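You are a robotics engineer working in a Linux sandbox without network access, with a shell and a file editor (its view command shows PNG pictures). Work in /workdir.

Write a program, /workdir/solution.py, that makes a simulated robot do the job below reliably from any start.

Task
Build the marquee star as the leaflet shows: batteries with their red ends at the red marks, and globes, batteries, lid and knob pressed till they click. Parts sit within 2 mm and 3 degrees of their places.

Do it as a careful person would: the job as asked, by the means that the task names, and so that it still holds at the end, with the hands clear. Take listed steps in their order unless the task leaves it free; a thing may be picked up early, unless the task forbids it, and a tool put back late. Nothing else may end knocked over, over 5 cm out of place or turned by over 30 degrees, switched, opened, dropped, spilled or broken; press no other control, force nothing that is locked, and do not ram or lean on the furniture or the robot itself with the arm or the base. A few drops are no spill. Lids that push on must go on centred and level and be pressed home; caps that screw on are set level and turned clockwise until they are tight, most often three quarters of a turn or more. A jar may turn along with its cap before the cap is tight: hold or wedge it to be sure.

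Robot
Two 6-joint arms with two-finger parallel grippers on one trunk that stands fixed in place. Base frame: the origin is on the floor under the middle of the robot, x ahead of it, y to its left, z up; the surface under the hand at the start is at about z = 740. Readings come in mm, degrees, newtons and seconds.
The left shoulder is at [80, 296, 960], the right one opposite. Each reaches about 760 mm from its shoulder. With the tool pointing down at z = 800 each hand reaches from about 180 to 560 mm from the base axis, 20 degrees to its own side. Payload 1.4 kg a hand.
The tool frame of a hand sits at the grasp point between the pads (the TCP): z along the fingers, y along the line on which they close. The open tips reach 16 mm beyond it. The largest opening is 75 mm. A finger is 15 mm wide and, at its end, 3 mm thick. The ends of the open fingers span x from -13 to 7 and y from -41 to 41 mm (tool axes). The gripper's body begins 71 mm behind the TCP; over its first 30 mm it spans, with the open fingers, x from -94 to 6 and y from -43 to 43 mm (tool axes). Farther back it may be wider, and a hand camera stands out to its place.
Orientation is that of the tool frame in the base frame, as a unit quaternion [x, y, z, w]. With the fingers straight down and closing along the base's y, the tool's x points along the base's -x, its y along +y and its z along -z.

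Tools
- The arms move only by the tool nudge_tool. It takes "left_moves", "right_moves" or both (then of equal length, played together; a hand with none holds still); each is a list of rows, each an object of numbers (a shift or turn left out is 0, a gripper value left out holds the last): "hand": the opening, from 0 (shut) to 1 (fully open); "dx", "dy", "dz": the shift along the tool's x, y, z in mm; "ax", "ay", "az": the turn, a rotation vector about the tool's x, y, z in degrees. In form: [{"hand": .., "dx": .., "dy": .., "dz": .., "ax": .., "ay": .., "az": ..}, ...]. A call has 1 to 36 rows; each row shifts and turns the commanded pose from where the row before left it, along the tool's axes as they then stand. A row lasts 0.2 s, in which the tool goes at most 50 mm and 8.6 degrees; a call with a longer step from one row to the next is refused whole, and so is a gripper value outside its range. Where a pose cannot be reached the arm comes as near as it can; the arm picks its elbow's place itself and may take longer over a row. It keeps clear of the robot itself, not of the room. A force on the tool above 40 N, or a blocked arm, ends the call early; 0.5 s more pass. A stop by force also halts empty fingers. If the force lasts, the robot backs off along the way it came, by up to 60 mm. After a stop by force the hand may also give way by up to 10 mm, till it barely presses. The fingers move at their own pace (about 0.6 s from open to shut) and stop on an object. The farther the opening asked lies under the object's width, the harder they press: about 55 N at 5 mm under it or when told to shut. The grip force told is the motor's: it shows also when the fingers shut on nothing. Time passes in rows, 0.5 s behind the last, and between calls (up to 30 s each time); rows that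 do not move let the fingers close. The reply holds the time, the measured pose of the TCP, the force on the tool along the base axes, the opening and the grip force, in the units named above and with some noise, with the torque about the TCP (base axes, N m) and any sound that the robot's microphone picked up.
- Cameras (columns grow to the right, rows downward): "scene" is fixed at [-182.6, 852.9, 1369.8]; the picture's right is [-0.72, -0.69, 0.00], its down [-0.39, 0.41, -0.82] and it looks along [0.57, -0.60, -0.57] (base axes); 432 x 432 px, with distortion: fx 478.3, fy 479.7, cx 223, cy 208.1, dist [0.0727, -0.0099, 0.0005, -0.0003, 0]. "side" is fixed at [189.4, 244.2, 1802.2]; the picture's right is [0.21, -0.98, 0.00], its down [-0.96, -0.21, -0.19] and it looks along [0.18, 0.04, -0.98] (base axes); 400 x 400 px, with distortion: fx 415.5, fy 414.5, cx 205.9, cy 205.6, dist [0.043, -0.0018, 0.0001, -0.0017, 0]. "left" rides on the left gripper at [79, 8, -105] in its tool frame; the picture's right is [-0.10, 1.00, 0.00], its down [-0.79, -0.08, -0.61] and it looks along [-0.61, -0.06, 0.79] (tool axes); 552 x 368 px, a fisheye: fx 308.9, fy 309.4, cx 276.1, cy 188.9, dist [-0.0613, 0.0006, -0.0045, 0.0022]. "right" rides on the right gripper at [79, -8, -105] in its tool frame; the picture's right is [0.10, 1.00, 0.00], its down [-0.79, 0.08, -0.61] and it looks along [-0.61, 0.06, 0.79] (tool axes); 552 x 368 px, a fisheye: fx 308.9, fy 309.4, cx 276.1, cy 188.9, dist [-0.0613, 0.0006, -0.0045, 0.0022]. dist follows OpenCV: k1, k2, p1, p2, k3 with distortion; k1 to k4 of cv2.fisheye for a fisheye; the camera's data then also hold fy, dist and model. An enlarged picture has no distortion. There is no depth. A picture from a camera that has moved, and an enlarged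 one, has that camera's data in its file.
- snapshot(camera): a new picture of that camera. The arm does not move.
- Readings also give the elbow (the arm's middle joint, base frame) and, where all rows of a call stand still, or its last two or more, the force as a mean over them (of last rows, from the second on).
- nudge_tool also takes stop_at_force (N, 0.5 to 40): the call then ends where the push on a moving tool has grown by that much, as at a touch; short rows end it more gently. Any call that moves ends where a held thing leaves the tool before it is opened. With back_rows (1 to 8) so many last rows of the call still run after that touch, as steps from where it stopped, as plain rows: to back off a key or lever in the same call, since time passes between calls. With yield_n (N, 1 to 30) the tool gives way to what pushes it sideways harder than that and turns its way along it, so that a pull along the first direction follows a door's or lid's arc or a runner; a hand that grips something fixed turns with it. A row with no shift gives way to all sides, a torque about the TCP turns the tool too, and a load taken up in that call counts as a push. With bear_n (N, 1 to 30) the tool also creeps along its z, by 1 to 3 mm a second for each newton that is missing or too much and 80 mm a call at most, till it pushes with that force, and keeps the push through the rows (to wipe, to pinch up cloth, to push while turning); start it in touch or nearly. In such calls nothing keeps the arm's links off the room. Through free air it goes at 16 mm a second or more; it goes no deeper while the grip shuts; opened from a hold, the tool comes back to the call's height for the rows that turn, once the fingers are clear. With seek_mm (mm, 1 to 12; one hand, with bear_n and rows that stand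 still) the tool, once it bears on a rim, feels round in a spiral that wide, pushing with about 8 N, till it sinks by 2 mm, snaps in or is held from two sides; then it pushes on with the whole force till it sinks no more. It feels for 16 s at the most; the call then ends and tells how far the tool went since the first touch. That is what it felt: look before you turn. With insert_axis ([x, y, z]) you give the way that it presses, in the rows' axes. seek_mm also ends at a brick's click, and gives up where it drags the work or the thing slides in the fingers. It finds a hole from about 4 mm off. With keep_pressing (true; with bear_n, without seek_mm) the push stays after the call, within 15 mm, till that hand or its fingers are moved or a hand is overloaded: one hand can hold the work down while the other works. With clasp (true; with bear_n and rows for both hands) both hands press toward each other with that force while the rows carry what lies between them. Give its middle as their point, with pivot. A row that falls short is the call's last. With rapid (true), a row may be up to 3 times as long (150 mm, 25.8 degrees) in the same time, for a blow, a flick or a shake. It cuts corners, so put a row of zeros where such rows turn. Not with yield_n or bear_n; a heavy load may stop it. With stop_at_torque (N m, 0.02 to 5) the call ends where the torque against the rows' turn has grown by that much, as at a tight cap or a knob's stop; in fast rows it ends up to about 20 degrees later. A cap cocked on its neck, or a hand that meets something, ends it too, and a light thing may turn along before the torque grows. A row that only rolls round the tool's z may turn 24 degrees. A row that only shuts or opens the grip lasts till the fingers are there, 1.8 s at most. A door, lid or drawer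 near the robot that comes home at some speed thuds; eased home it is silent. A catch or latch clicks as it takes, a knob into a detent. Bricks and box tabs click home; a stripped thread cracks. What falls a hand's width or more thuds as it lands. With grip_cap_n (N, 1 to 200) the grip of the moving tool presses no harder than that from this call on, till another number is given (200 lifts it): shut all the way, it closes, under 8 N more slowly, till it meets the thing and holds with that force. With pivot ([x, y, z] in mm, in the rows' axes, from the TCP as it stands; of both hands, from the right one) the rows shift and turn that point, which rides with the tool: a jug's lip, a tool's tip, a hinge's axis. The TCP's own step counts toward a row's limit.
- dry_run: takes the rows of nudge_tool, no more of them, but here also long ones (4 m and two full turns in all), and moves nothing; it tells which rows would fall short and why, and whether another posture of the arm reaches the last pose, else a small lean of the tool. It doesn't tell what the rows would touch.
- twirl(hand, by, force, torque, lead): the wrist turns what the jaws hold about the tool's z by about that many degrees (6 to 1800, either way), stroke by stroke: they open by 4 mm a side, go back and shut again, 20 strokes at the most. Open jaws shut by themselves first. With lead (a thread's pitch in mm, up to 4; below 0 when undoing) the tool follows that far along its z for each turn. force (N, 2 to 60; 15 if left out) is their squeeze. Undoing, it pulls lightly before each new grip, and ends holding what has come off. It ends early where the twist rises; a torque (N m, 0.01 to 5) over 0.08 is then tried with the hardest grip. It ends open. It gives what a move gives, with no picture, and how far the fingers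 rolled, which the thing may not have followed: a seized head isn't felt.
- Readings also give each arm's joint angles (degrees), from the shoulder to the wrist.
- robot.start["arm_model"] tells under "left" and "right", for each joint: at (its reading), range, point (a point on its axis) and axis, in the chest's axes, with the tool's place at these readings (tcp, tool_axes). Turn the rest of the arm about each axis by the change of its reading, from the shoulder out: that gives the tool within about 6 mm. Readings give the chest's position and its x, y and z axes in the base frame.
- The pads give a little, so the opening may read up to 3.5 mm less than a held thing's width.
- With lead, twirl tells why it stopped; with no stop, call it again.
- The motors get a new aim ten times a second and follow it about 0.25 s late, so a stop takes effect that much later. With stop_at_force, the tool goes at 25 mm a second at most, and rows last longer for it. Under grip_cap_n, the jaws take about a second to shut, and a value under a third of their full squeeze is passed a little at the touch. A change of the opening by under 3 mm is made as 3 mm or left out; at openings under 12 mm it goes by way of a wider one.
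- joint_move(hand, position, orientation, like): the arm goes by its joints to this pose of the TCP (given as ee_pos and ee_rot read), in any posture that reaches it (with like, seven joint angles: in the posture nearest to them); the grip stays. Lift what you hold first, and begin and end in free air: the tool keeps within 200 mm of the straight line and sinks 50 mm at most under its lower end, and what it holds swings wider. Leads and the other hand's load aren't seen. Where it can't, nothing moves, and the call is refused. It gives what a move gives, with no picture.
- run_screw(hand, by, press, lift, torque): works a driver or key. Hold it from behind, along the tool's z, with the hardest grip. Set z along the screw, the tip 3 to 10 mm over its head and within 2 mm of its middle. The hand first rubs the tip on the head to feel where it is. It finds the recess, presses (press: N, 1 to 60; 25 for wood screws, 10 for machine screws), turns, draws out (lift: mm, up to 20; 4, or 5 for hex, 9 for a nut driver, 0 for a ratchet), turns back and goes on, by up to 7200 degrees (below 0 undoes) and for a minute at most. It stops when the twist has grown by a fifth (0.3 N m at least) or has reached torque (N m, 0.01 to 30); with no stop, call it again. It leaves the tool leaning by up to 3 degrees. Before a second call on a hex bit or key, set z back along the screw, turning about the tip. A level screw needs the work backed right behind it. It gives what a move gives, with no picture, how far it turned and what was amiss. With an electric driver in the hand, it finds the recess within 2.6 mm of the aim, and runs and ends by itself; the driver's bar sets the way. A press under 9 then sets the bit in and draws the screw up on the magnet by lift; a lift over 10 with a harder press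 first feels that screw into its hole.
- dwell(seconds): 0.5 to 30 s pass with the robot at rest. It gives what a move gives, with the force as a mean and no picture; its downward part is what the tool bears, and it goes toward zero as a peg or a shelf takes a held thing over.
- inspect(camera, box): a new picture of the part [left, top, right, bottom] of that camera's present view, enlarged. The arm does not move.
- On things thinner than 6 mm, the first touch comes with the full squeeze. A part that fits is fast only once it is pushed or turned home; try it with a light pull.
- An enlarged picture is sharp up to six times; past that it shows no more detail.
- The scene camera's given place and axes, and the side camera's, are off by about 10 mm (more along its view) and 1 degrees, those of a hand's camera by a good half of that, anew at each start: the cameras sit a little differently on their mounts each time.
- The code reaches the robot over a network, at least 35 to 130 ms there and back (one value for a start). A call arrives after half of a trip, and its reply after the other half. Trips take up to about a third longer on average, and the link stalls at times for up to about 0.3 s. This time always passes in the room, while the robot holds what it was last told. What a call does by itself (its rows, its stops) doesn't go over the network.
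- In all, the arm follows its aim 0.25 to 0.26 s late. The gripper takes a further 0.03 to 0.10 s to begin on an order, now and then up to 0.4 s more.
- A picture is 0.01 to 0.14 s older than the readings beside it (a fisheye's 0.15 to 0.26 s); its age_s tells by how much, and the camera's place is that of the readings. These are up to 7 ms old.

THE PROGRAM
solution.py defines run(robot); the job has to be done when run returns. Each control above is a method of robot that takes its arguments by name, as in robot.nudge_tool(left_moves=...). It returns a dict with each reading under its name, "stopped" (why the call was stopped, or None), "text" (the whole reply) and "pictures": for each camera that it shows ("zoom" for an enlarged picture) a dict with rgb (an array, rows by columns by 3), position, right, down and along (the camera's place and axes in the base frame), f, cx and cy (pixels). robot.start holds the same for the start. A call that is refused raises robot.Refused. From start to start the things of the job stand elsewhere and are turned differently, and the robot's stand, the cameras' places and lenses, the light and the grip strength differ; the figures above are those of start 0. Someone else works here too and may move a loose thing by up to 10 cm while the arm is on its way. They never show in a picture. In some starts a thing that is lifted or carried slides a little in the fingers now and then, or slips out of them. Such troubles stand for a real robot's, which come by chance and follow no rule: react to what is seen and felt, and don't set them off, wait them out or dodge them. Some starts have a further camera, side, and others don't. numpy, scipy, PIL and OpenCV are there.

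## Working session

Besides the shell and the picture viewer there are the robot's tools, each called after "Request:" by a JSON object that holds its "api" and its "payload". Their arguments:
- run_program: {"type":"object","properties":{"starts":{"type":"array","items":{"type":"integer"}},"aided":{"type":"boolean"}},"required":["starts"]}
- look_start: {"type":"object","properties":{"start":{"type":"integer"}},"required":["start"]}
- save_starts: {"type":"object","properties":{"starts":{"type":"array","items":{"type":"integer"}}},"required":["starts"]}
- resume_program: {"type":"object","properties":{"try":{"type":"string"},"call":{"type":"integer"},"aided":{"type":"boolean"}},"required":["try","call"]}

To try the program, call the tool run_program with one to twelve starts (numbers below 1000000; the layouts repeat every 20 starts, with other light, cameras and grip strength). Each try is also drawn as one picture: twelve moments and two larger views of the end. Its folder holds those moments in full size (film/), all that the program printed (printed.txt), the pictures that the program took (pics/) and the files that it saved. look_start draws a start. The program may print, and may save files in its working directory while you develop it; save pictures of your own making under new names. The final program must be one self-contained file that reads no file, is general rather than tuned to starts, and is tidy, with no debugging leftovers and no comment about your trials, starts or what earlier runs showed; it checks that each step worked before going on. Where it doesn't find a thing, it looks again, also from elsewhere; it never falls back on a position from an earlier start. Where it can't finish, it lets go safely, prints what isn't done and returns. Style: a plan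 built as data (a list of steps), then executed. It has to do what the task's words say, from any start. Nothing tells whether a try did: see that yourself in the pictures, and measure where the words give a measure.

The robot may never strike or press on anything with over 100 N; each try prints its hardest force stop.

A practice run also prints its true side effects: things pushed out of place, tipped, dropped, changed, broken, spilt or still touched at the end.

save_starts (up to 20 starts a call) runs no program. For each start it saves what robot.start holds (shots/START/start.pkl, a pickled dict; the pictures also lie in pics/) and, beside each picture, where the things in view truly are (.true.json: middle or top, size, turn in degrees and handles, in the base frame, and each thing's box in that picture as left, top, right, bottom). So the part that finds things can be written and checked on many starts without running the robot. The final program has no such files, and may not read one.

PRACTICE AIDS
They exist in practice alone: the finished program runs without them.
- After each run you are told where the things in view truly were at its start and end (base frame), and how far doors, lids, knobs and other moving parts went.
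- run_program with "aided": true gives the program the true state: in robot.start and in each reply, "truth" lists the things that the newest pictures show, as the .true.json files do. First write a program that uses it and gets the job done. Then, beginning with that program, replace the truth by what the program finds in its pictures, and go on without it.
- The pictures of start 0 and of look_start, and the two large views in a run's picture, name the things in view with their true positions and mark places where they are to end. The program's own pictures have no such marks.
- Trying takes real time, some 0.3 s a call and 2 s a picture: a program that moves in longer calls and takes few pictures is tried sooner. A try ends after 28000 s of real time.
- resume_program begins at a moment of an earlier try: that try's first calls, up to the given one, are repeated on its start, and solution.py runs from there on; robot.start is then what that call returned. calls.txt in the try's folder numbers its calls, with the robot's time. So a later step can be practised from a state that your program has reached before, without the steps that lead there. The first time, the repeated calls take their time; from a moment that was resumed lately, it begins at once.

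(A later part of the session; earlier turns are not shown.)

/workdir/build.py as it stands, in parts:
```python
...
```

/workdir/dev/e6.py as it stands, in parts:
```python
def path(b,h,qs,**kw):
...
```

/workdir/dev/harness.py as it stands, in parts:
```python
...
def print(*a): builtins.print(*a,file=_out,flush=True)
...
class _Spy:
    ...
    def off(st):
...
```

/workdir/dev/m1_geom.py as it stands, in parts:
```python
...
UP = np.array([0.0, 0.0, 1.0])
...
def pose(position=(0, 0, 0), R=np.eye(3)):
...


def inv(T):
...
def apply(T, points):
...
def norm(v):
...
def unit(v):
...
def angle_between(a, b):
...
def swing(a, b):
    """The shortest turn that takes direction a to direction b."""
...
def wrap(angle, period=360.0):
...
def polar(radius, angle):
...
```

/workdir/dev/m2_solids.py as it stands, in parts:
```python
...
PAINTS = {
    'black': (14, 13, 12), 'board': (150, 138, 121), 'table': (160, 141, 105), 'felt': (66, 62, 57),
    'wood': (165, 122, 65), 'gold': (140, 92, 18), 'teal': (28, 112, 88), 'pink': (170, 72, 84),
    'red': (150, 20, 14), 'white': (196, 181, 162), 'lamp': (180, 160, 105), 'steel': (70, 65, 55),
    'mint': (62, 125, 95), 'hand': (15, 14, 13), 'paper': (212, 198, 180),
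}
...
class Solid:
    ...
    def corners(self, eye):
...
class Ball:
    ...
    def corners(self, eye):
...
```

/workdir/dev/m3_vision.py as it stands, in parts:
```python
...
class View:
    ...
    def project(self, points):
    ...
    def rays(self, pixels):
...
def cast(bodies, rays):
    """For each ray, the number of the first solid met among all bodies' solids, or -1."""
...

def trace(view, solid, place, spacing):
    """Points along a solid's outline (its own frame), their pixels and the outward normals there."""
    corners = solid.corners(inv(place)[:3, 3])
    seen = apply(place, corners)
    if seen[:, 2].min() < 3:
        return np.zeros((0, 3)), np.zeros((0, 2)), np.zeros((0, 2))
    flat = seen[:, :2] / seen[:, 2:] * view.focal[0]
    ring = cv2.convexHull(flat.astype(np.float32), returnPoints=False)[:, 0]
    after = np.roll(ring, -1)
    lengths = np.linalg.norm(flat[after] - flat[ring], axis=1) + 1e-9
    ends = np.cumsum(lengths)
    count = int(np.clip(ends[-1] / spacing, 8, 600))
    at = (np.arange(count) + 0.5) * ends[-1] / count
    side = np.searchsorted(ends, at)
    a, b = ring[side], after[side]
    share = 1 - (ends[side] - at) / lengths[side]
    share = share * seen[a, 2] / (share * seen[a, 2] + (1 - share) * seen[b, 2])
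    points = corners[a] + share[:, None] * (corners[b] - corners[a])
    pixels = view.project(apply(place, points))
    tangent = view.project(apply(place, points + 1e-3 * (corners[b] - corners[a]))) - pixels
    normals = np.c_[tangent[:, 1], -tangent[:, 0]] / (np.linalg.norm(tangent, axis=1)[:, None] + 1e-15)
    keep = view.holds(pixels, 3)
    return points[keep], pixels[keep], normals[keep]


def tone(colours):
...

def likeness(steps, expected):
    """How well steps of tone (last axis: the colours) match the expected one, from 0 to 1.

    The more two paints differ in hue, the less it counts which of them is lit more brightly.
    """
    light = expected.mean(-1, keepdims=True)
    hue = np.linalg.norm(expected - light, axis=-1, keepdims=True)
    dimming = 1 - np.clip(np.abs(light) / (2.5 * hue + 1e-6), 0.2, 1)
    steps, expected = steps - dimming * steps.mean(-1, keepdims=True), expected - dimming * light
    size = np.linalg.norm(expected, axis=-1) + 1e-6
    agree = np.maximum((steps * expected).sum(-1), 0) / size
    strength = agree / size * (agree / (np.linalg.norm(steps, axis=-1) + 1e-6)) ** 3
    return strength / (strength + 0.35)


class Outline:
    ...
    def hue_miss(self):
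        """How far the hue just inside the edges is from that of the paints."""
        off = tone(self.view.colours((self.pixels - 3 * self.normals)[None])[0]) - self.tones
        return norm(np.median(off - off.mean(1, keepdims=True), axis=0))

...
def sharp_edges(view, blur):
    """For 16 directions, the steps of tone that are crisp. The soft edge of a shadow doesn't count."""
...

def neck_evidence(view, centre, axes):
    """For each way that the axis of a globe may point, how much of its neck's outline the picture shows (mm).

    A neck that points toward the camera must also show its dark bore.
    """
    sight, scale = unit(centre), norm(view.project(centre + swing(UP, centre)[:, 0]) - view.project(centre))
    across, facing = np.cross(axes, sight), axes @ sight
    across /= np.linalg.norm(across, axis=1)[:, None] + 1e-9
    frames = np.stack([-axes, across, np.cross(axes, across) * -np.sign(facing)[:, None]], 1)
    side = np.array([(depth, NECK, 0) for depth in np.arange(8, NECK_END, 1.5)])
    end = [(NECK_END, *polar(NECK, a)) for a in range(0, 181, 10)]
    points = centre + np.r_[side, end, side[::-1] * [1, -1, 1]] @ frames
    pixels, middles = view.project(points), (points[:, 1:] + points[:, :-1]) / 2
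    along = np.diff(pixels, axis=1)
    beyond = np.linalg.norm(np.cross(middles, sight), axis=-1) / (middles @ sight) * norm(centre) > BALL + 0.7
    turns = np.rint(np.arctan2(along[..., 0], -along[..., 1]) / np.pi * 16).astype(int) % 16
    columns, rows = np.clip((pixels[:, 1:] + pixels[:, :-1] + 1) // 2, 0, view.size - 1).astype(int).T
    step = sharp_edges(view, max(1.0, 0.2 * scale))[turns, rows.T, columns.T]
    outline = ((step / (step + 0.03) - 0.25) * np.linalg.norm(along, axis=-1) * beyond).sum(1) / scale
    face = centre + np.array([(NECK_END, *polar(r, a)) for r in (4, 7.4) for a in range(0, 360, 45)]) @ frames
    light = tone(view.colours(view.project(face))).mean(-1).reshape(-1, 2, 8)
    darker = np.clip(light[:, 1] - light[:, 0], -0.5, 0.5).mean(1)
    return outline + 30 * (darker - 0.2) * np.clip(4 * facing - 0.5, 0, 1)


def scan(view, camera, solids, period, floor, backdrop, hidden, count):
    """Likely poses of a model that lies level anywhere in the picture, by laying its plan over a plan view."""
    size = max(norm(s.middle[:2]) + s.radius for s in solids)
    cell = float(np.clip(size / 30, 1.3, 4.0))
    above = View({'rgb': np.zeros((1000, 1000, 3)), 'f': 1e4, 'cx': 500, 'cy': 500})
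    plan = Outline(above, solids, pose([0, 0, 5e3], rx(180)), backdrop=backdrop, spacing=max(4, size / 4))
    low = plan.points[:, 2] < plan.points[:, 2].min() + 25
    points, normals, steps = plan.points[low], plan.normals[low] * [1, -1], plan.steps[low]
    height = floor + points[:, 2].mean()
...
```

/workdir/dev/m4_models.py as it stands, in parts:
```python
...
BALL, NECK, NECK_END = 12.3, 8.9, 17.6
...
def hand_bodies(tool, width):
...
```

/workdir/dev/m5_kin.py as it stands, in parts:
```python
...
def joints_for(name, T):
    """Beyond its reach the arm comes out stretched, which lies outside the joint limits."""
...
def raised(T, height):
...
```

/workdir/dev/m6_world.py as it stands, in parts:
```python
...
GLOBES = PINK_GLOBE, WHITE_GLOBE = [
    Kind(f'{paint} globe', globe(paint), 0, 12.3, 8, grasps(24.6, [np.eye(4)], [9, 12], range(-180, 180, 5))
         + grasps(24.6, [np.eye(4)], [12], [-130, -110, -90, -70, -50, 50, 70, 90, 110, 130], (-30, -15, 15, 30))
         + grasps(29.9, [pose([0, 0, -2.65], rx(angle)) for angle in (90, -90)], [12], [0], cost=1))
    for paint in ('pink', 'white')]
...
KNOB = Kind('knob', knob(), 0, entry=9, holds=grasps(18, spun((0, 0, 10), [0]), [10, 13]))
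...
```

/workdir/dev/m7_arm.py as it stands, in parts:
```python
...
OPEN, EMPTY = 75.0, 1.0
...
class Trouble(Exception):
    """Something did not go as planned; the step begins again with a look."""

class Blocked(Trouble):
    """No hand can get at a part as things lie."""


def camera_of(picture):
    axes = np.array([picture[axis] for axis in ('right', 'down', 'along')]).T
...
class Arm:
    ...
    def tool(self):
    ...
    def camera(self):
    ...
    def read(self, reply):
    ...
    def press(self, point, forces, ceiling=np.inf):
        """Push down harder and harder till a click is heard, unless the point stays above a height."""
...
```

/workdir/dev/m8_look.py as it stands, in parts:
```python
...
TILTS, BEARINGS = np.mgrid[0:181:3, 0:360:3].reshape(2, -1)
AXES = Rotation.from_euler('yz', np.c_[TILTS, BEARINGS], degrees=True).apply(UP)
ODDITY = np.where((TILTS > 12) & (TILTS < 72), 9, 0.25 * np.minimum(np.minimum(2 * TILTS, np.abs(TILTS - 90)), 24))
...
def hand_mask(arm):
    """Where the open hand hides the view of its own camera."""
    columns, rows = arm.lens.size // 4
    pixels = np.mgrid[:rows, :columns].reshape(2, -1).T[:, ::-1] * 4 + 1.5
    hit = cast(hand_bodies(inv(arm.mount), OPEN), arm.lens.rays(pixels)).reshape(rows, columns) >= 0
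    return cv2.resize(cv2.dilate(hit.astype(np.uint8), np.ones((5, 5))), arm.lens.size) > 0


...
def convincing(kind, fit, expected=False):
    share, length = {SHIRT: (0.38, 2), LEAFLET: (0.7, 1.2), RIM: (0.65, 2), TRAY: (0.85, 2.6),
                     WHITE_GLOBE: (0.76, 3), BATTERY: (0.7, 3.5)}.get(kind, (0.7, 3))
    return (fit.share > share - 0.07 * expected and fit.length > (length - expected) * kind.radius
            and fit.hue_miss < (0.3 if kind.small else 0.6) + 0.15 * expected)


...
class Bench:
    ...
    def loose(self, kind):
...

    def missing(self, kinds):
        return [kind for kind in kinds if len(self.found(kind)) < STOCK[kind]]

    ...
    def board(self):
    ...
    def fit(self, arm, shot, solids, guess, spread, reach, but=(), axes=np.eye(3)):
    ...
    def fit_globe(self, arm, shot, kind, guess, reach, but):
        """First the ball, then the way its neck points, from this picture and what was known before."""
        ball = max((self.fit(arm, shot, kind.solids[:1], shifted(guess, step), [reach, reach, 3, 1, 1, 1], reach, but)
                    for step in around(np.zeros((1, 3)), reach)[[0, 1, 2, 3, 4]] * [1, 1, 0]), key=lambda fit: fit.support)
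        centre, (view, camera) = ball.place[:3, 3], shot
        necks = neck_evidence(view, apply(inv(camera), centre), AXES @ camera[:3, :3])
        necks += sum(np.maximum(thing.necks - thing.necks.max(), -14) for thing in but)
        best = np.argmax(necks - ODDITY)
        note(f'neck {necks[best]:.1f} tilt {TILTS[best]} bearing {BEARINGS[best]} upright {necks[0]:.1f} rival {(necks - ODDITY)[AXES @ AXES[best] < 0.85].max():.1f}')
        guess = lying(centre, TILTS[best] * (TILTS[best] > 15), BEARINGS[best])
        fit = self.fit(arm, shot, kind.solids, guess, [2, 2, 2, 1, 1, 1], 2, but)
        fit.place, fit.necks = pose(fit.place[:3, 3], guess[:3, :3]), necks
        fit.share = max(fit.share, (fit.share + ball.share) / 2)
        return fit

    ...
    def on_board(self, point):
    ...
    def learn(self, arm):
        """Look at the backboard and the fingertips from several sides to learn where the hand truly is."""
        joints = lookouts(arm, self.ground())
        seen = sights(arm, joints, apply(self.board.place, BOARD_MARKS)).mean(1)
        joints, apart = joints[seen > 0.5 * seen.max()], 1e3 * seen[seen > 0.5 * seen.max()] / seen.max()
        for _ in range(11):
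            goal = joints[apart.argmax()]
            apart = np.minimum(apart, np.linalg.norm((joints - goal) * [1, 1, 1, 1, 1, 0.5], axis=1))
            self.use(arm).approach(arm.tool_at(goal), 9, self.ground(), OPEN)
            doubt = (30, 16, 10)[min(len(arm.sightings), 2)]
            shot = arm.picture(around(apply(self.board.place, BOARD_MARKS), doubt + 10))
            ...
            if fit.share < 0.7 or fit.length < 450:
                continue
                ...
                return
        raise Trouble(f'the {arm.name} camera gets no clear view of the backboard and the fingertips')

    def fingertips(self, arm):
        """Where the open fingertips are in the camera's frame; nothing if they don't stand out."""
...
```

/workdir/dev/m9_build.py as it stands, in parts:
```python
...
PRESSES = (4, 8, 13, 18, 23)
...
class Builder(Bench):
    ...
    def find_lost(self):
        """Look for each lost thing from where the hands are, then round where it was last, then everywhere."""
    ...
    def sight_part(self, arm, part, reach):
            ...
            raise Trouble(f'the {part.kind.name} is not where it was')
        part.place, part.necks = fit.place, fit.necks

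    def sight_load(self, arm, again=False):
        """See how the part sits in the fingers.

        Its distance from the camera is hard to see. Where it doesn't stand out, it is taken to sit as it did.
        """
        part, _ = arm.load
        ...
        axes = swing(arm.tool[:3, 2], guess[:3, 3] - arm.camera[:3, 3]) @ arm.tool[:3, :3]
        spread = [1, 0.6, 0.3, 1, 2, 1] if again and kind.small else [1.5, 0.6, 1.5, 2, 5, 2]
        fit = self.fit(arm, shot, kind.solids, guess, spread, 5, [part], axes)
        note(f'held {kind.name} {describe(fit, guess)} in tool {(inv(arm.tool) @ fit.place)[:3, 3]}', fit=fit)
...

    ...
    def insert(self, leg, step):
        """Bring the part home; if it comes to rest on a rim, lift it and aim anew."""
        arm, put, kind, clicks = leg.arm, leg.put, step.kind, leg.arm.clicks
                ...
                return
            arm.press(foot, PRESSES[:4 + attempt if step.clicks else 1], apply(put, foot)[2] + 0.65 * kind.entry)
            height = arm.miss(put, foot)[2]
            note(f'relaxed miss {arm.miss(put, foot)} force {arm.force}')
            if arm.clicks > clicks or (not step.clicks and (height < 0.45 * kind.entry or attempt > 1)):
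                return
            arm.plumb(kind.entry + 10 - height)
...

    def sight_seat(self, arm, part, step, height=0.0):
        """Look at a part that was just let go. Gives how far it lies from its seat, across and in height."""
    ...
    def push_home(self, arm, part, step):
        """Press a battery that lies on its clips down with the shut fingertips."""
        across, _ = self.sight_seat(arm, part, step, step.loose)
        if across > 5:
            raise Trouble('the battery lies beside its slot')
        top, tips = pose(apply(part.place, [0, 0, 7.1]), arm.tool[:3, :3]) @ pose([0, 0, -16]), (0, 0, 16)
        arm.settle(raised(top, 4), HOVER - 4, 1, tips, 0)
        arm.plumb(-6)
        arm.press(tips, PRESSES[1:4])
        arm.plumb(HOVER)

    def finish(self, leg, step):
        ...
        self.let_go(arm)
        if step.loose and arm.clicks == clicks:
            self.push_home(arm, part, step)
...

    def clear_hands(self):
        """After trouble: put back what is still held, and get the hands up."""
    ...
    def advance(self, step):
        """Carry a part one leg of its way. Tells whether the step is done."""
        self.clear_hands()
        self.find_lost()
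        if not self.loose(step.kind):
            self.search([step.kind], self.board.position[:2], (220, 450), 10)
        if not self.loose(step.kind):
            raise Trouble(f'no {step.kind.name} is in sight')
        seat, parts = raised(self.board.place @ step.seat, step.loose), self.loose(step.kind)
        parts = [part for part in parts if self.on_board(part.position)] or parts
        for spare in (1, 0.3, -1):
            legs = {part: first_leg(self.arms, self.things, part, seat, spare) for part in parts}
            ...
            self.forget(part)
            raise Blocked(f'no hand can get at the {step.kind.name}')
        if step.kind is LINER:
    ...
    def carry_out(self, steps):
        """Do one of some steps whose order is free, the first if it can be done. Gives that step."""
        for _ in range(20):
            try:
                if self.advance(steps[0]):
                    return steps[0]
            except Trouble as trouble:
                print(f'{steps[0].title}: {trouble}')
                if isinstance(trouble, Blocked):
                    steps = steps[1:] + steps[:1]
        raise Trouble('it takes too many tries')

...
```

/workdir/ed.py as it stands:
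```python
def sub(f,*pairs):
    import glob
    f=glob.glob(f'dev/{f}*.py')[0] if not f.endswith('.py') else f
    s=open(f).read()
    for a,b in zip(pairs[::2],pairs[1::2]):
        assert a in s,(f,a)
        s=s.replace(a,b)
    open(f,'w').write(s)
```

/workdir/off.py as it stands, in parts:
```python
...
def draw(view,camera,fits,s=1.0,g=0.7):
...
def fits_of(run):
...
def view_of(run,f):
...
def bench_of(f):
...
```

```bash
cd /workdir && python3 - <<'E'
exec(open('ed.py').read())
sub('m3','''def trace(view, solid, place, spacing):''','''def cover(view, bodies):
    """The pixels that some bodies hide, with a margin."""
    columns, rows = view.size // 4
    pixels = np.mgrid[:rows, :columns].reshape(2, -1).T[:, ::-1] * 4 + 1.5
    hit = cast(bodies, view.rays(pixels)).reshape(rows, columns) >= 0
    return cv2.resize(cv2.dilate(hit.astype(np.uint8), np.ones((5, 5))), view.size) > 0


def trace(view, solid, place, spacing):''',
'''def likeness(steps, expected):''','''def hue(tones):
    return tones - tones.mean(-1, keepdims=True)


def likeness(steps, expected):''',
'''    hue = np.linalg.norm(expected - light, axis=-1, keepdims=True)
    dimming = 1 - np.clip(np.abs(light) / (2.5 * hue + 1e-6), 0.2, 1)''',
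'''    tint = np.linalg.norm(hue(expected), axis=-1, keepdims=True)
    dimming = 1 - np.clip(np.abs(light) / (2.5 * tint + 1e-6), 0.2, 1)''',
'''norm(np.median(off - off.mean(1, keepdims=True), axis=0))''','''norm(np.median(hue(off), axis=0))''')
s=open('dev/m3_vision.py').read()
a=s.index('def neck_evidence'); b=s.index('def scan(')
s=s[:a]+'''def neck_evidence(view, centre, paint, axes, hidden):
    """For each way that the axis of a globe may point, how much of its neck's outline the picture shows (mm).

    The neck must have the globe's hue, and if it points toward the camera it must show its dark bore.
    """
    def at(points):
        columns, rows = np.moveaxis(np.clip(view.project(points) + 0.5, 0, view.size - 1).astype(int), -1, 0)
        return rows, columns

    sight, scale = unit(centre), norm(view.project(centre + swing(UP, centre)[:, 0]) - view.project(centre))
    across, facing = np.cross(axes, sight), axes @ sight
    across /= np.linalg.norm(across, axis=1)[:, None] + 1e-9
    frames = np.stack([-axes, across, np.cross(axes, across) * -np.sign(facing)[:, None]], 1)
    side = np.array([(depth, NECK, 0) for depth in np.arange(8, NECK_END, 1.5)])
    end = [(NECK_END, *polar(NECK, a)) for a in range(0, 181, 10)]
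    points = centre + np.r_[side, end, side[::-1] * [1, -1, 1]] @ frames
    along, middles = np.diff(view.project(points), axis=1), (points[:, 1:] + points[:, :-1]) / 2
    beyond = np.linalg.norm(np.cross(middles, sight), axis=-1) / (middles @ sight) * norm(centre) > BALL + 0.7
    turns = np.rint(np.arctan2(along[..., 0], -along[..., 1]) / np.pi * 16).astype(int) % 16
    step, tones = sharp_edges(view, max(1.0, 0.2 * scale))[(turns, *at(middles))], tone(view.image)
    inside = at(0.87 * middles + 0.13 * (centre - 10 * axes[:, None]))
    alien = np.clip(5 * np.linalg.norm(hue(tones[inside] - tone(PAINTS[paint])), axis=-1) - 1.5, 0, 1)
    worth = (step / (step + 0.03) - 0.25 - 0.7 * alien) * beyond * ~hidden[at(middles)]
    face = at(centre + np.array([(NECK_END, *polar(r, a)) for r in (4, 7.4) for a in range(0, 360, 45)]) @ frames)
    light = tones[face].mean(-1)
    darker = (np.clip(light[:, 8:] - light[:, :8], -0.5, 0.5) - 0.2) * ~(hidden[face][:, 8:] | hidden[face][:, :8])
    return (worth * np.linalg.norm(along, axis=-1)).sum(1) / scale + 30 * darker.mean(1) * np.clip(4 * facing - 0.5, 0, 1)


'''+s[b:]
open('dev/m3_vision.py','w').write(s)
sub('m8','''    columns, rows = arm.lens.size // 4
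    pixels = np.mgrid[:rows, :columns].reshape(2, -1).T[:, ::-1] * 4 + 1.5
    hit = cast(hand_bodies(inv(arm.mount), OPEN), arm.lens.rays(pixels)).reshape(rows, columns) >= 0
    return cv2.resize(cv2.dilate(hit.astype(np.uint8), np.ones((5, 5))), arm.lens.size) > 0
''','''    return cover(arm.lens, hand_bodies(inv(arm.mount), OPEN))
''',
'''        centre, (view, camera) = ball.place[:3, 3], shot
        necks = neck_evidence(view, apply(inv(camera), centre), AXES @ camera[:3, :3])
''','''        centre, (view, camera) = ball.place[:3, 3], shot
        nearer = [t.body for t in self.things if t not in but and t.kind.small
                  and norm(t.position - camera[:3, 3]) < norm(centre - camera[:3, 3])] + hand_bodies(arm.tool, arm.width)
        hidden = cover(view, [(solids, inv(camera) @ place) for solids, place in nearer])
        necks = neck_evidence(view, apply(inv(camera), centre), kind.solids[0].paint, AXES @ camera[:3, :3], hidden)
''')
E
cat > tn.py <<'E'
exec(open('off.py').read())
import re
src=open('dev_bak5/m3_vision.py').read(); exec(src[src.index('def neck_evidence'):src.index('def scan(')].replace('def neck_evidence','def old_neck'))
new_neck=neck_evidence
res=[];ims=[]
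for run in sorted(x[5:] for p in sys.argv[1:] for x in glob.glob(f'runs/{p}*')):
    F=fits_of(run)
    for n,f in F.items():
        m=re.match(r'(sight|confirm) (\w+ globe) (True|share)',f['text'])
        if not m or not f['truth'] or f['reply'] is None: continue
        cps=[c for c in range(12) if os.path.exists(f'runs/{run}/c{c}.pkl')]
        cs=[c for c in cps if pickle.load(open(f'runs/{run}/c{c}.pkl','rb'))['calls']<=f['call']] or [0]
        b=bench_of(f'{run}/c{cs[-1]}'); arm=[a for a in b.arms if a.name==f['hand']][0]
        arm.trim=0; arm.readings=arm.joints_for(f['camera']@inv(arm.mount))-arm.bias; arm.width=f['reply'][arm.name+'_width']
        kind=PINK_GLOBE if 'pink' in m[2] else WHITE_GLOBE
        me=[t for t in b.things if t.kind in GLOBES and norm(t.position-f['place'][:3,3])<12]
        b.things=[t for t in b.things if t not in me]
        if m[1]=='confirm' and f['call']<pickle.load(open(f'runs/{run}/c0.pkl','rb'))['calls']: b.things=[t for t in b.things if t.kind not in GLOBES]
        view=view_of(run,f); out=[]
        for k in (0,1):
            neck_evidence=(lambda v,c,p,a,h: old_neck(v,c,a)) if k==0 else new_neck
            out.append(b.fit_globe(arm,(view,f['camera']),kind,f['place'],3,[]))
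        d=angle_between(out[0].place[:3,2],out[1].place[:3,2])
        res.append((out[0].share,out[1].share,d))
        if d>15:
            print(run,n,m[2],'old %.2f new %.2f'%(out[0].share,out[1].share),'diff %.0f'%d,out[0].place[:3,2],out[1].place[:3,2],flush=True)
            ims+= [cv2.resize(draw(view,f['camera'],[o]),(300,300)) for o in out]
A=np.array(res); print(len(A),A.mean(0))
ims=ims[:36]
while len(ims)%6: ims.append(0*ims[0])
cv2.imwrite('v/a.png',np.vstack([np.hstack(ims[i:i+6]) for i in range(0,len(ims),6)]))
E
time python3 tn.py 028
```

```text
028_start10 44 pink globe old 0.73 new 1.00 diff 102 [ 0.89 -0.4  -0.21] [0. 0. 1.]
028_start10 72 pink globe old 0.65 new 1.00 diff 90 [-0.63 -0.78  0.  ] [0. 0. 1.]
028_start10 84 pink globe old 0.87 new 0.92 diff 93 [0. 0. 1.] [ 0.    1.   -0.05]
028_start10 107 white globe old 0.87 new 0.77 diff 93 [-0.1   0.98  0.16] [ 1.    0.05 -0.05]
028_start2 31 white globe old 0.84 new 1.00 diff 96 [-0.16 -0.98 -0.1 ] [0. 0. 1.]
028_start2 52 pink globe old 0.64 new 0.66 diff 93 [0.05 1.   0.  ] [ 0.86 -0.09 -0.5 ]
028_start2 88 white globe old 0.83 new 1.00 diff 90 [ 0.81 -0.59  0.  ] [0. 0. 1.]
028_start2 100 pink globe old 0.59 new 0.86 diff 45 [0.16 0.99 0.  ] [ 0.8   0.58 -0.1 ]
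028_start2 103 pink globe old 0.73 new 0.84 diff 161 [0.16 0.98 0.1 ] [-0.05 -0.98  0.21]
028_start2 104 pink globe old 0.56 new 0.78 diff 57 [0.1  0.99 0.05] [0.89 0.45 0.  ]
028_start2 107 pink globe old 0.65 new 0.72 diff 157 [0.21 0.98 0.05] [-0.05 -0.95  0.31]
028_start2 108 pink globe old 0.56 new 0.67 diff 48 [0.21 0.98 0.  ] [ 0.86  0.5  -0.05]
028_start2 111 pink globe old 0.67 new 0.70 diff 154 [0.21 0.97 0.1 ] [-0.05 -0.95  0.31]
028_start2 112 pink globe old 0.56 new 0.69 diff 48 [0.21 0.98 0.05] [0.87 0.5  0.  ]
028_start2 115 pink globe old 0.85 new 0.87 diff 90 [ 0.83 -0.54  0.1 ] [-0.54 -0.84  0.  ]
028_start2 116 pink globe old 0.81 new 0.77 diff 90 [ 0.93 -0.36  0.  ] [-0.36 -0.93  0.  ]
028_start2 117 pink globe old 0.76 new 0.79 diff 96 [ 0.91 -0.41  0.  ] [-0.5  -0.87  0.  ]
028_start2 122 white globe old 0.83 new 0.82 diff 54 [-0.84 -0.54 -0.05] [-0.05 -1.   -0.05]
028_start2 141 pink globe old 0.68 new 0.89 diff 90 [ 0.87 -0.5   0.  ] [0. 0. 1.]
028_start5 36 white globe old 0.88 new 0.65 diff 63 [-0.59  0.81 -0.05] [0.45 0.89 0.  ]
028_start5 74 pink globe old 0.61 new 0.91 diff 90 [-0.5   0.87  0.  ] [0. 0. 1.]
028_start7 66 pink globe old 0.72 new 1.00 diff 152 [0.84 0.48 0.26] [-0.59 -0.81  0.  ]
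028_start7 72 pink globe old 0.70 new 1.00 diff 160 [0.4  0.9  0.16] [-0.1  -0.99  0.  ]
028_start7 73 pink globe old 0.66 new 0.98 diff 164 [0.36 0.93 0.1 ] [-0.1  -0.99  0.  ]
028_start8 77 white globe old 0.80 new 0.95 diff 90 [-0.84 -0.54  0.  ] [0. 0. 1.]
028_start8 86 pink globe old 0.65 new 0.99 diff 147 [ 0.67 -0.74  0.1 ] [-0.97  0.26  0.  ]
028_start9 70 pink globe old 0.68 new 1.00 diff 87 [-0.84 -0.54  0.05] [0. 0. 1.]
028_start9 71 pink globe old 0.68 new 0.99 diff 87 [-0.84 -0.54  0.05] [0. 0. 1.]
028_start9 77 pink globe old 0.66 new 0.89 diff 155 [-0.4  -0.9   0.16] [ 0.    1.   -0.05]
142 [ 0.88  0.91 21.15]
real	1m18.108s
user	1m14.303s
sys	0m4.050s
```

View /workdir/v/a.png

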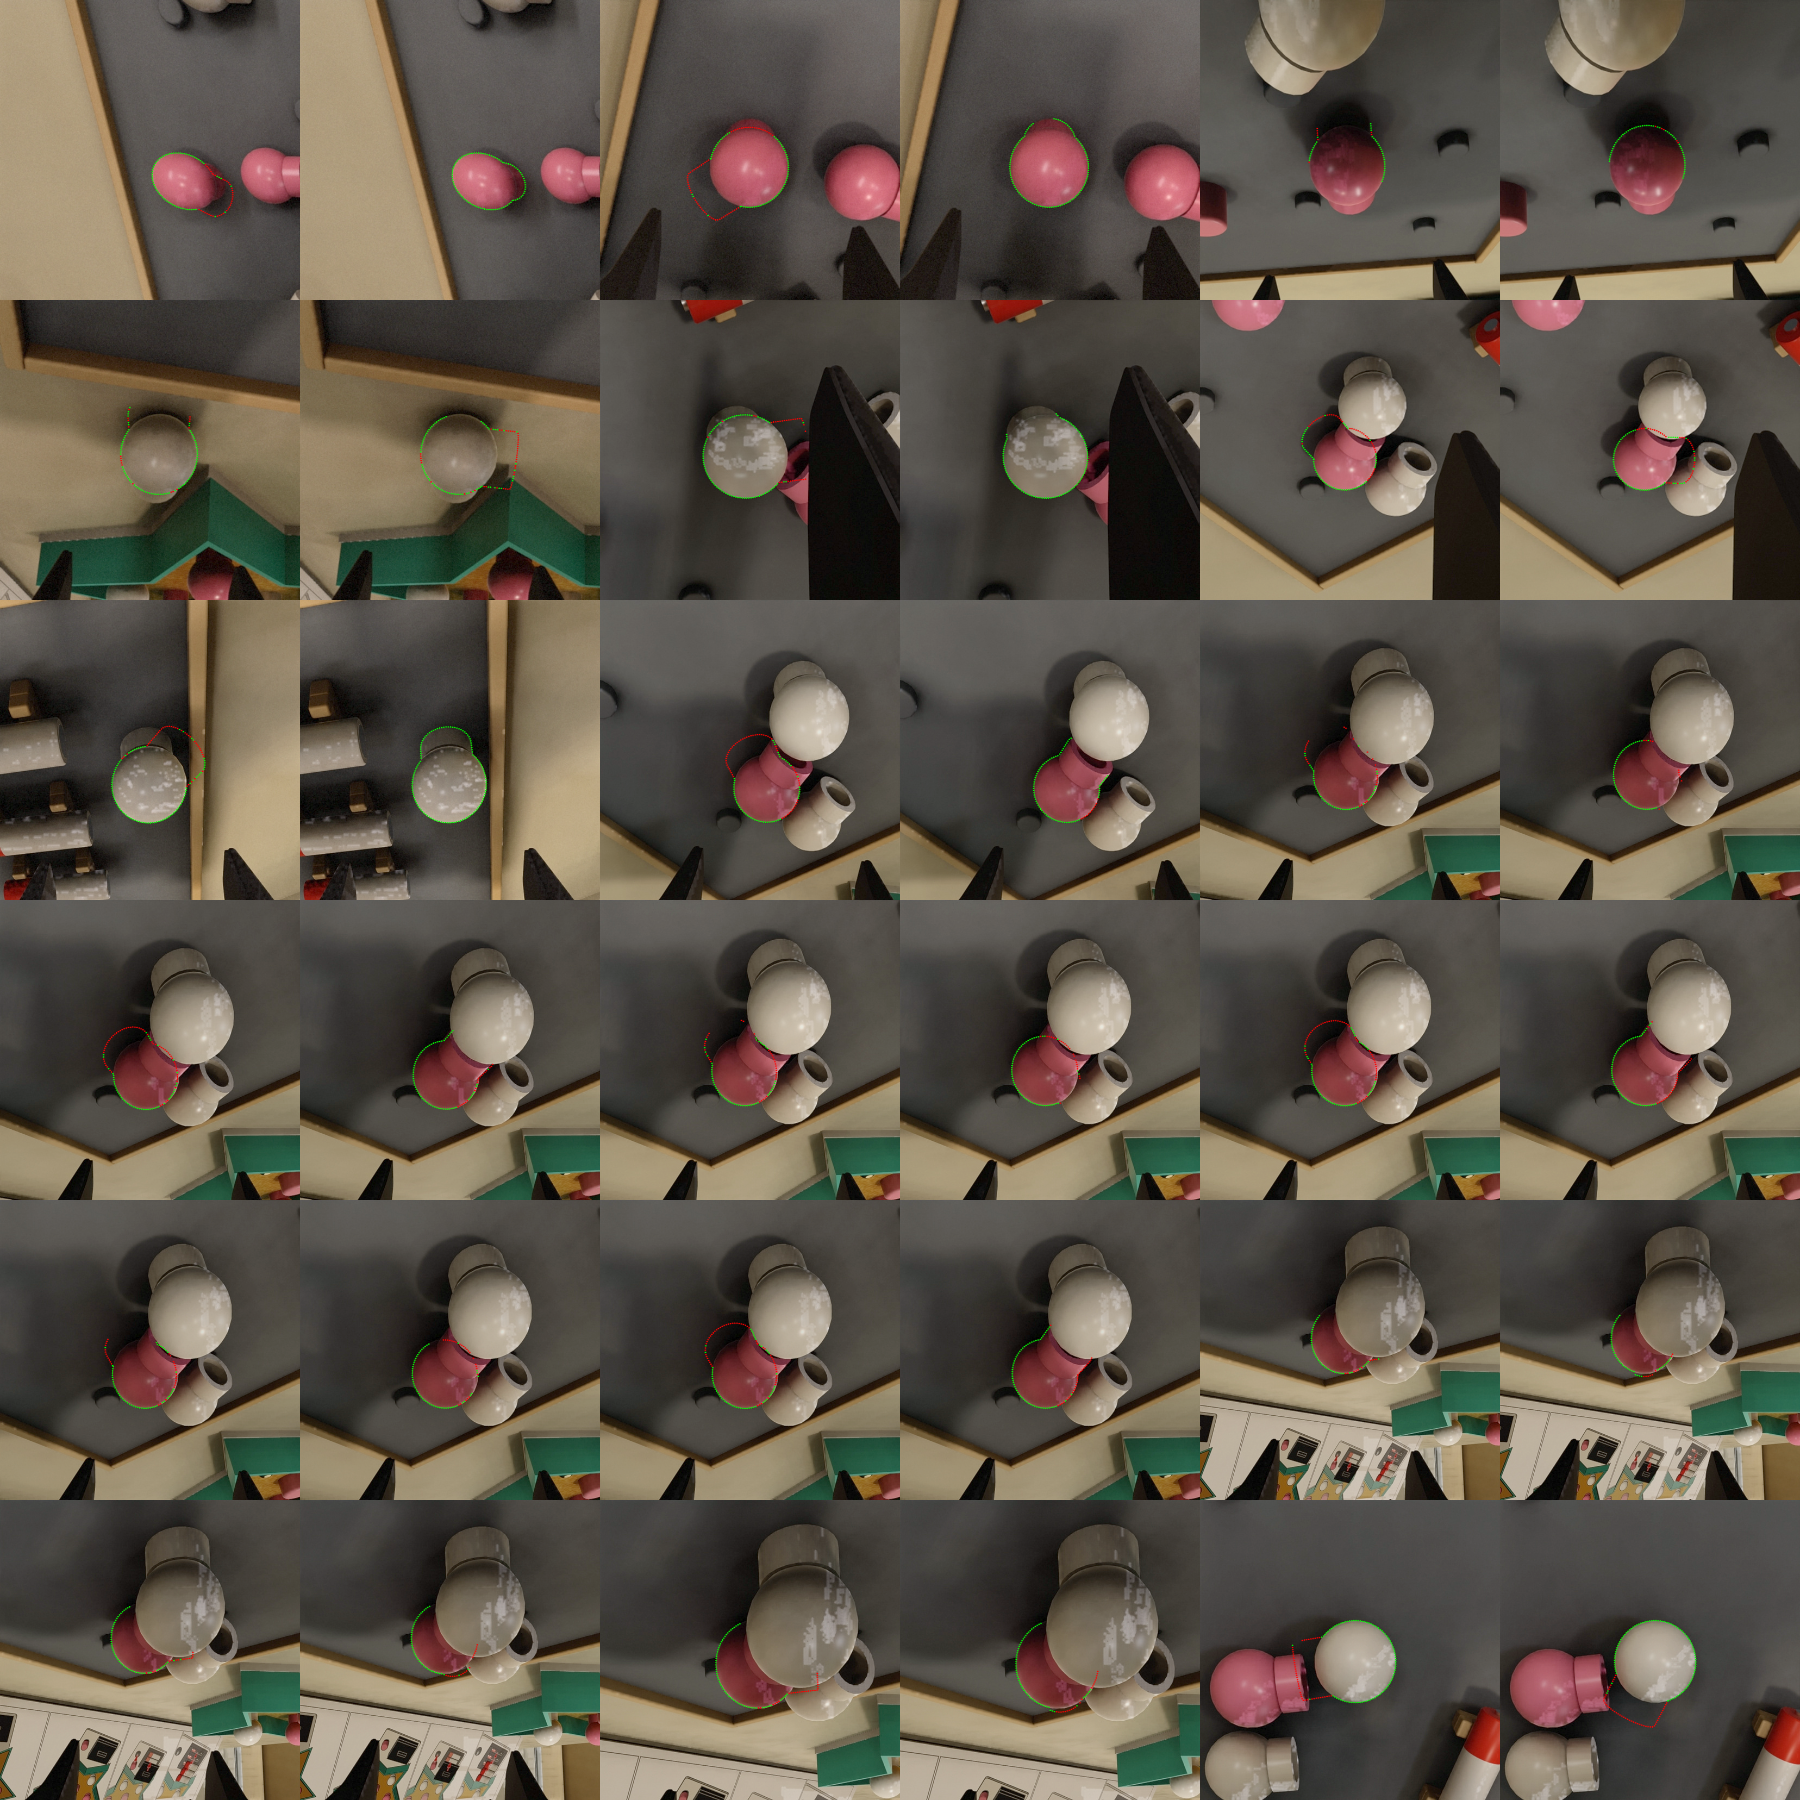

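```bash
cd /workdir && cat > t.py <<'E'
exec(open('off.py').read())
for run,ns in (('028_start10',(44,72,107)),('028_start2',(31,88,122,100)),('028_start5',(36,74)),('028_start7',(66,)),('028_start9',(70,))):
    F=fits_of(run)
    for n in ns:
        f=F[n]; view=view_of(run,f); c=apply(inv(f['camera']),f['place'][:3,3])
        scale=norm(view.project(c+swing(UP,c)[:,0])-view.project(c)); E=sharp_edges(view,max(1,.2*scale))
        rim=np.clip(view.project(Ball(BALL,'white',c).corners(np.zeros(3))),0,view.size-1).astype(int)
        print(run,n,view.size,'scale %.1f'%scale,np.percentile(E,[25,50,75,90]).round(4).tolist(),'rim',np.percentile(E.max(0)[rim[:,1],rim[:,0]],[10,50,90]).round(3).tolist())
E
python3 t.py
```

```text
028_start10 44 [552 552] scale 4.8 [0.0176, 0.031, 0.0517, 0.0811] rim [0.243, 0.366, 0.595]
028_start10 72 [552 552] scale 5.9 [0.0233, 0.0453, 0.0779, 0.1335] rim [0.155, 0.608, 0.931]
028_start10 107 [552 552] scale 5.7 [0.0236, 0.0472, 0.091, 0.1581] rim [0.149, 0.505, 1.329]
028_start2 31 [552 552] scale 6.3 [0.0107, 0.0226, 0.0429, 0.0935] rim [0.266, 1.209, 1.46]
028_start2 88 [552 552] scale 5.5 [0.0146, 0.0327, 0.073, 0.1661] rim [0.75, 1.428, 1.951]
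028_start2 122 [552 552] scale 6.0 [0.0078, 0.0177, 0.03, 0.0563] rim [0.989, 1.206, 1.566]
028_start2 100 [552 552] scale 4.9 [0.0082, 0.017, 0.03, 0.0617] rim [0.354, 0.772, 1.723]
028_start5 36 [552 552] scale 5.2 [0.0043, 0.0107, 0.0226, 0.049] rim [0.02, 0.732, 1.007]
028_start5 74 [552 552] scale 5.9 [0.0143, 0.0278, 0.047, 0.0915] rim [0.203, 0.366, 0.613]
028_start7 66 [552 552] scale 5.6 [0.0267, 0.0534, 0.0917, 0.1624] rim [0.257, 0.418, 0.623]
028_start9 70 [552 552] scale 6.0 [0.0084, 0.022, 0.0444, 0.0897] rim [0.439, 0.805, 1.886]
```

```bash
cd /workdir && python3 - <<'E'
exec(open('ed.py').read())
sub('m3','''    worth = (step / (step + 0.03) - 0.25 - 0.7 * alien) * beyond * ~hidden[at(middles)]
''','''    grain = max(np.median(step[beyond]), 0.01)
    worth = (step / (step + GK * grain) - GB - 0.7 * alien) * beyond * ~hidden[at(middles)]
''')
E
cat > tn2.py <<'E'
exec(open('off.py').read())
import re
cases=[]
for run in sorted(x[5:] for p in sys.argv[1:] for x in glob.glob(f'runs/{p}*')):
    F=fits_of(run); cps=[(c,pickle.load(open(f'runs/{run}/c{c}.pkl','rb'))['calls']) for c in range(12) if os.path.exists(f'runs/{run}/c{c}.pkl')]
    for n,f in F.items():
        m=re.match(r'(sight|confirm) (\w+ globe) (True|share)',f['text'])
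        if not m or not f['truth'] or f['reply'] is None: continue
        tr=[t for t in f['truth'] if m[2].split()[0] in t['name'] and 'globe' in t['name'] and norm(np.array(t['centre'])[:2]-f['place'][:2,3])<12]
        if not tr: continue
        cs=[c for c,k in cps if k<=f['call']] or [0]
        b=bench_of(f'{run}/c{cs[-1]}'); arm=[a for a in b.arms if a.name==f['hand']][0]
        b.things=[t for t in b.things if not(t.kind in GLOBES and norm(t.position-f['place'][:3,3])<12)]
        if f['call']<cps[0][1]: b.things=[t for t in b.things if t.kind not in GLOBES]
        view=view_of(run,f); cam=f['camera']; centre=f['place'][:3,3]
        nearer=[t.body for t in b.things if t.kind.small and norm(t.position-cam[:3,3])<norm(centre-cam[:3,3])]+hand_bodies(cam@inv(arm.mount),f['reply'][arm.name+'_width'])
        hidden=cover(view,[(s,inv(cam)@p) for s,p in nearer])
        out=[]
        for GK,GB in ((1,.25),(3,.25),(3,.33),(3,.4),(5,.25),(5,.33),(8,.2)):
            necks=neck_evidence(view,apply(inv(cam),centre),m[2].split()[0],AXES@cam[:3,:3],hidden); k=np.argmax(necks-ODDITY)
            t=tr[0]; tilt=TILTS[k]*(TILTS[k]>15)
            out.append(abs(tilt-t['tilt'])<20 and (t['tilt']<20 or t['tilt']>160 or abs(wrap(BEARINGS[k]-t['yaw'],90))<15))
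        cases.append(out)
        if not all(out[1:]): print(run,n,m[2],t['tilt'],''.join('.' if o else 'X' for o in out),flush=True)
print(len(cases),np.mean(cases,0))
E
time python3 tn2.py 028 027
```

```text
027_start0 114 white globe 95 XXXXXXX
027_start0 115 white globe 95 XXXXXXX
027_start2 31 pink globe 0 XXXXXXX
027_start2 59 white globe 90 XXXXXXX
027_start2 60 white globe 90 XXXXXXX
027_start3 45 white globe 130 XXXXXXX
027_start3 59 white globe 130 XXXXXXX
027_start6 133 white globe 130 XXXXXXX
027_start6 134 white globe 130 XXXXXXX
027_start6 135 white globe 130 XXXXXXX
028_start10 97 white globe 77 XXXXXXX
028_start10 98 white globe 77 XXXXXXX
028_start2 52 pink globe 90 XXXXXXX
028_start2 85 white globe 90 XXXXXXX
028_start2 86 white globe 90 XXX.X.X
028_start2 103 pink globe 90 XXXXXXX
028_start2 111 pink globe 90 XXX.X..
028_start2 115 pink globe 90 XXXXXXX
028_start2 116 pink globe 90 XXXXXXX
028_start2 117 pink globe 90 XXXXXXX
028_start2 122 white globe 0 XXX.X..
028_start2 134 pink globe 78 XXXXXXX
028_start2 136 pink globe 77 XXXXXXX
028_start5 36 white globe 97 XX.....
028_start8 82 pink globe 0 XXXXXXX
288 [0.84 0.91 0.92 0.93 0.92 0.93 0.92]
real	7m40.193s
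user	7m7.015s
sys	0m33.226s
```

```bash
cd /workdir && python3 - <<'E'
exec(open('ed.py').read())
sub('m3','GK * grain) - GB - ','4 * grain) - 0.36 - ')
sub('m7','''class Blocked(Trouble):
    """No hand can get at a part as things lie."""


''','')
sub('m8','''fit.length > (length - expected) * kind.radius''','''fit.length > (length - max(expected, 0.7 * (fit.share > 0.9 and kind.small))) * kind.radius''',
'''    def missing(self, kinds):''','''    def strays(self, kind):
        return [thing for thing in self.loose(kind) if self.on_board(thing.position)]

    def missing(self, kinds):''')
sub('m9',
'''        spread = [1, 0.6, 0.3, 1, 2, 1] if again and kind.small else [1.5, 0.6, 1.5, 2, 5, 2]
''','''        spread = np.array([1, 0.6, 0.3, 1, 2, 1] if again and kind.small else [1.5, 0.6, 1.5, 2, 5, 2])
        spread[3:] *= 0.2 if kind is KNOB else 1
''',
'''        Its distance from the camera is hard to see. Where it doesn't stand out, it is taken to sit as it did.
''','''        Its distance from the camera is hard to see, and so is the knob's tilt. Where a part doesn't stand out,
        it is taken to sit as it did.
''',
'''        part.place, part.necks = fit.place, fit.necks

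''','''        part.place, part.necks = fit.place, fit.necks
        if part.kind is KNOB and part.place[2, 2] > 0.9:
            part.place = pose(part.position)

''',
'''        """Bring the part home; if it comes to rest on a rim, lift it and aim anew."""''',
'''        """Bring the part into its seat; if it comes to rest on a rim, lift it and aim anew."""''',
'''PRESSES[:4 + attempt if step.clicks else 1], apply(put, foot)[2] + 0.65 * kind.entry)''','''PRESSES[:4 if step.clicks else 1], apply(put, foot)[2] + 0.65 * kind.entry)''',
'''            if arm.clicks > clicks or (not step.clicks and (height < 0.45 * kind.entry or attempt > 1)):
''','''            if arm.clicks > clicks or height < 0.5 * kind.entry or (attempt > 1 and not step.clicks):
''',
'''        """Press a battery that lies on its clips down with the shut fingertips."""
        across, _ = self.sight_seat(arm, part, step, step.loose)
        if across > 5:
            raise Trouble('the battery lies beside its slot')
        top, tips = pose(apply(part.place, [0, 0, 7.1]), arm.tool[:3, :3]) @ pose([0, 0, -16]), (0, 0, 16)
''','''        """Press a part that lies loose in its seat down with the shut fingertips."""
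        across, _ = self.sight_seat(arm, part, step, step.loose or 2)
        if across > 5:
            raise Trouble(f'the {part.kind.name} lies beside its seat')
        tips = np.array([0, 0, 16])
        top = pose(part.position + part.kind.points[:, 2].max() * UP, arm.tool[:3, :3]) @ pose(-tips)
''',
'''        arm.press(tips, PRESSES[1:4])''','''        arm.press(tips, PRESSES[1:])''',
'''        if step.loose and arm.clicks == clicks:''','''        if step.clicks and arm.clicks == clicks:''',
'''        self.clear_hands()
        self.find_lost()
        if not self.loose(step.kind):
            self.search''','''        if not self.loose(step.kind):
            self.search''',
'''        seat, parts = raised(self.board.place @ step.seat, step.loose), self.loose(step.kind)
        parts = [part for part in parts if self.on_board(part.position)] or parts
''','''        seat, parts = raised(self.board.place @ step.seat, step.loose), self.strays(step.kind) or self.loose(step.kind)
''',
'raise Blocked(','raise Trouble(',
'''        """Do one of some steps whose order is free, the first if it can be done. Gives that step."""
        for _ in range(20):
            try:
                if self.advance(steps[0]):
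                    return steps[0]
            except Trouble as trouble:
                print(f'{steps[0].title}: {trouble}')
                if isinstance(trouble, Blocked):
                    steps = steps[1:] + steps[:1]
''','''        """Do one of some steps whose order is free, and give it. After trouble the next one has its turn, but
        a part that has strayed onto the backboard comes first."""
        for _ in range(24):
            try:
                self.clear_hands()
                self.find_lost()
                steps.sort(key=lambda step: not self.strays(step.kind))
                if self.advance(steps[0]):
                    return steps[0]
            except Trouble as trouble:
                print(f'{steps[0].title}: {trouble}')
                steps = steps[1:] + steps[:1]
''')
E
python3 build.py x1
```

```text
1941 lines
```

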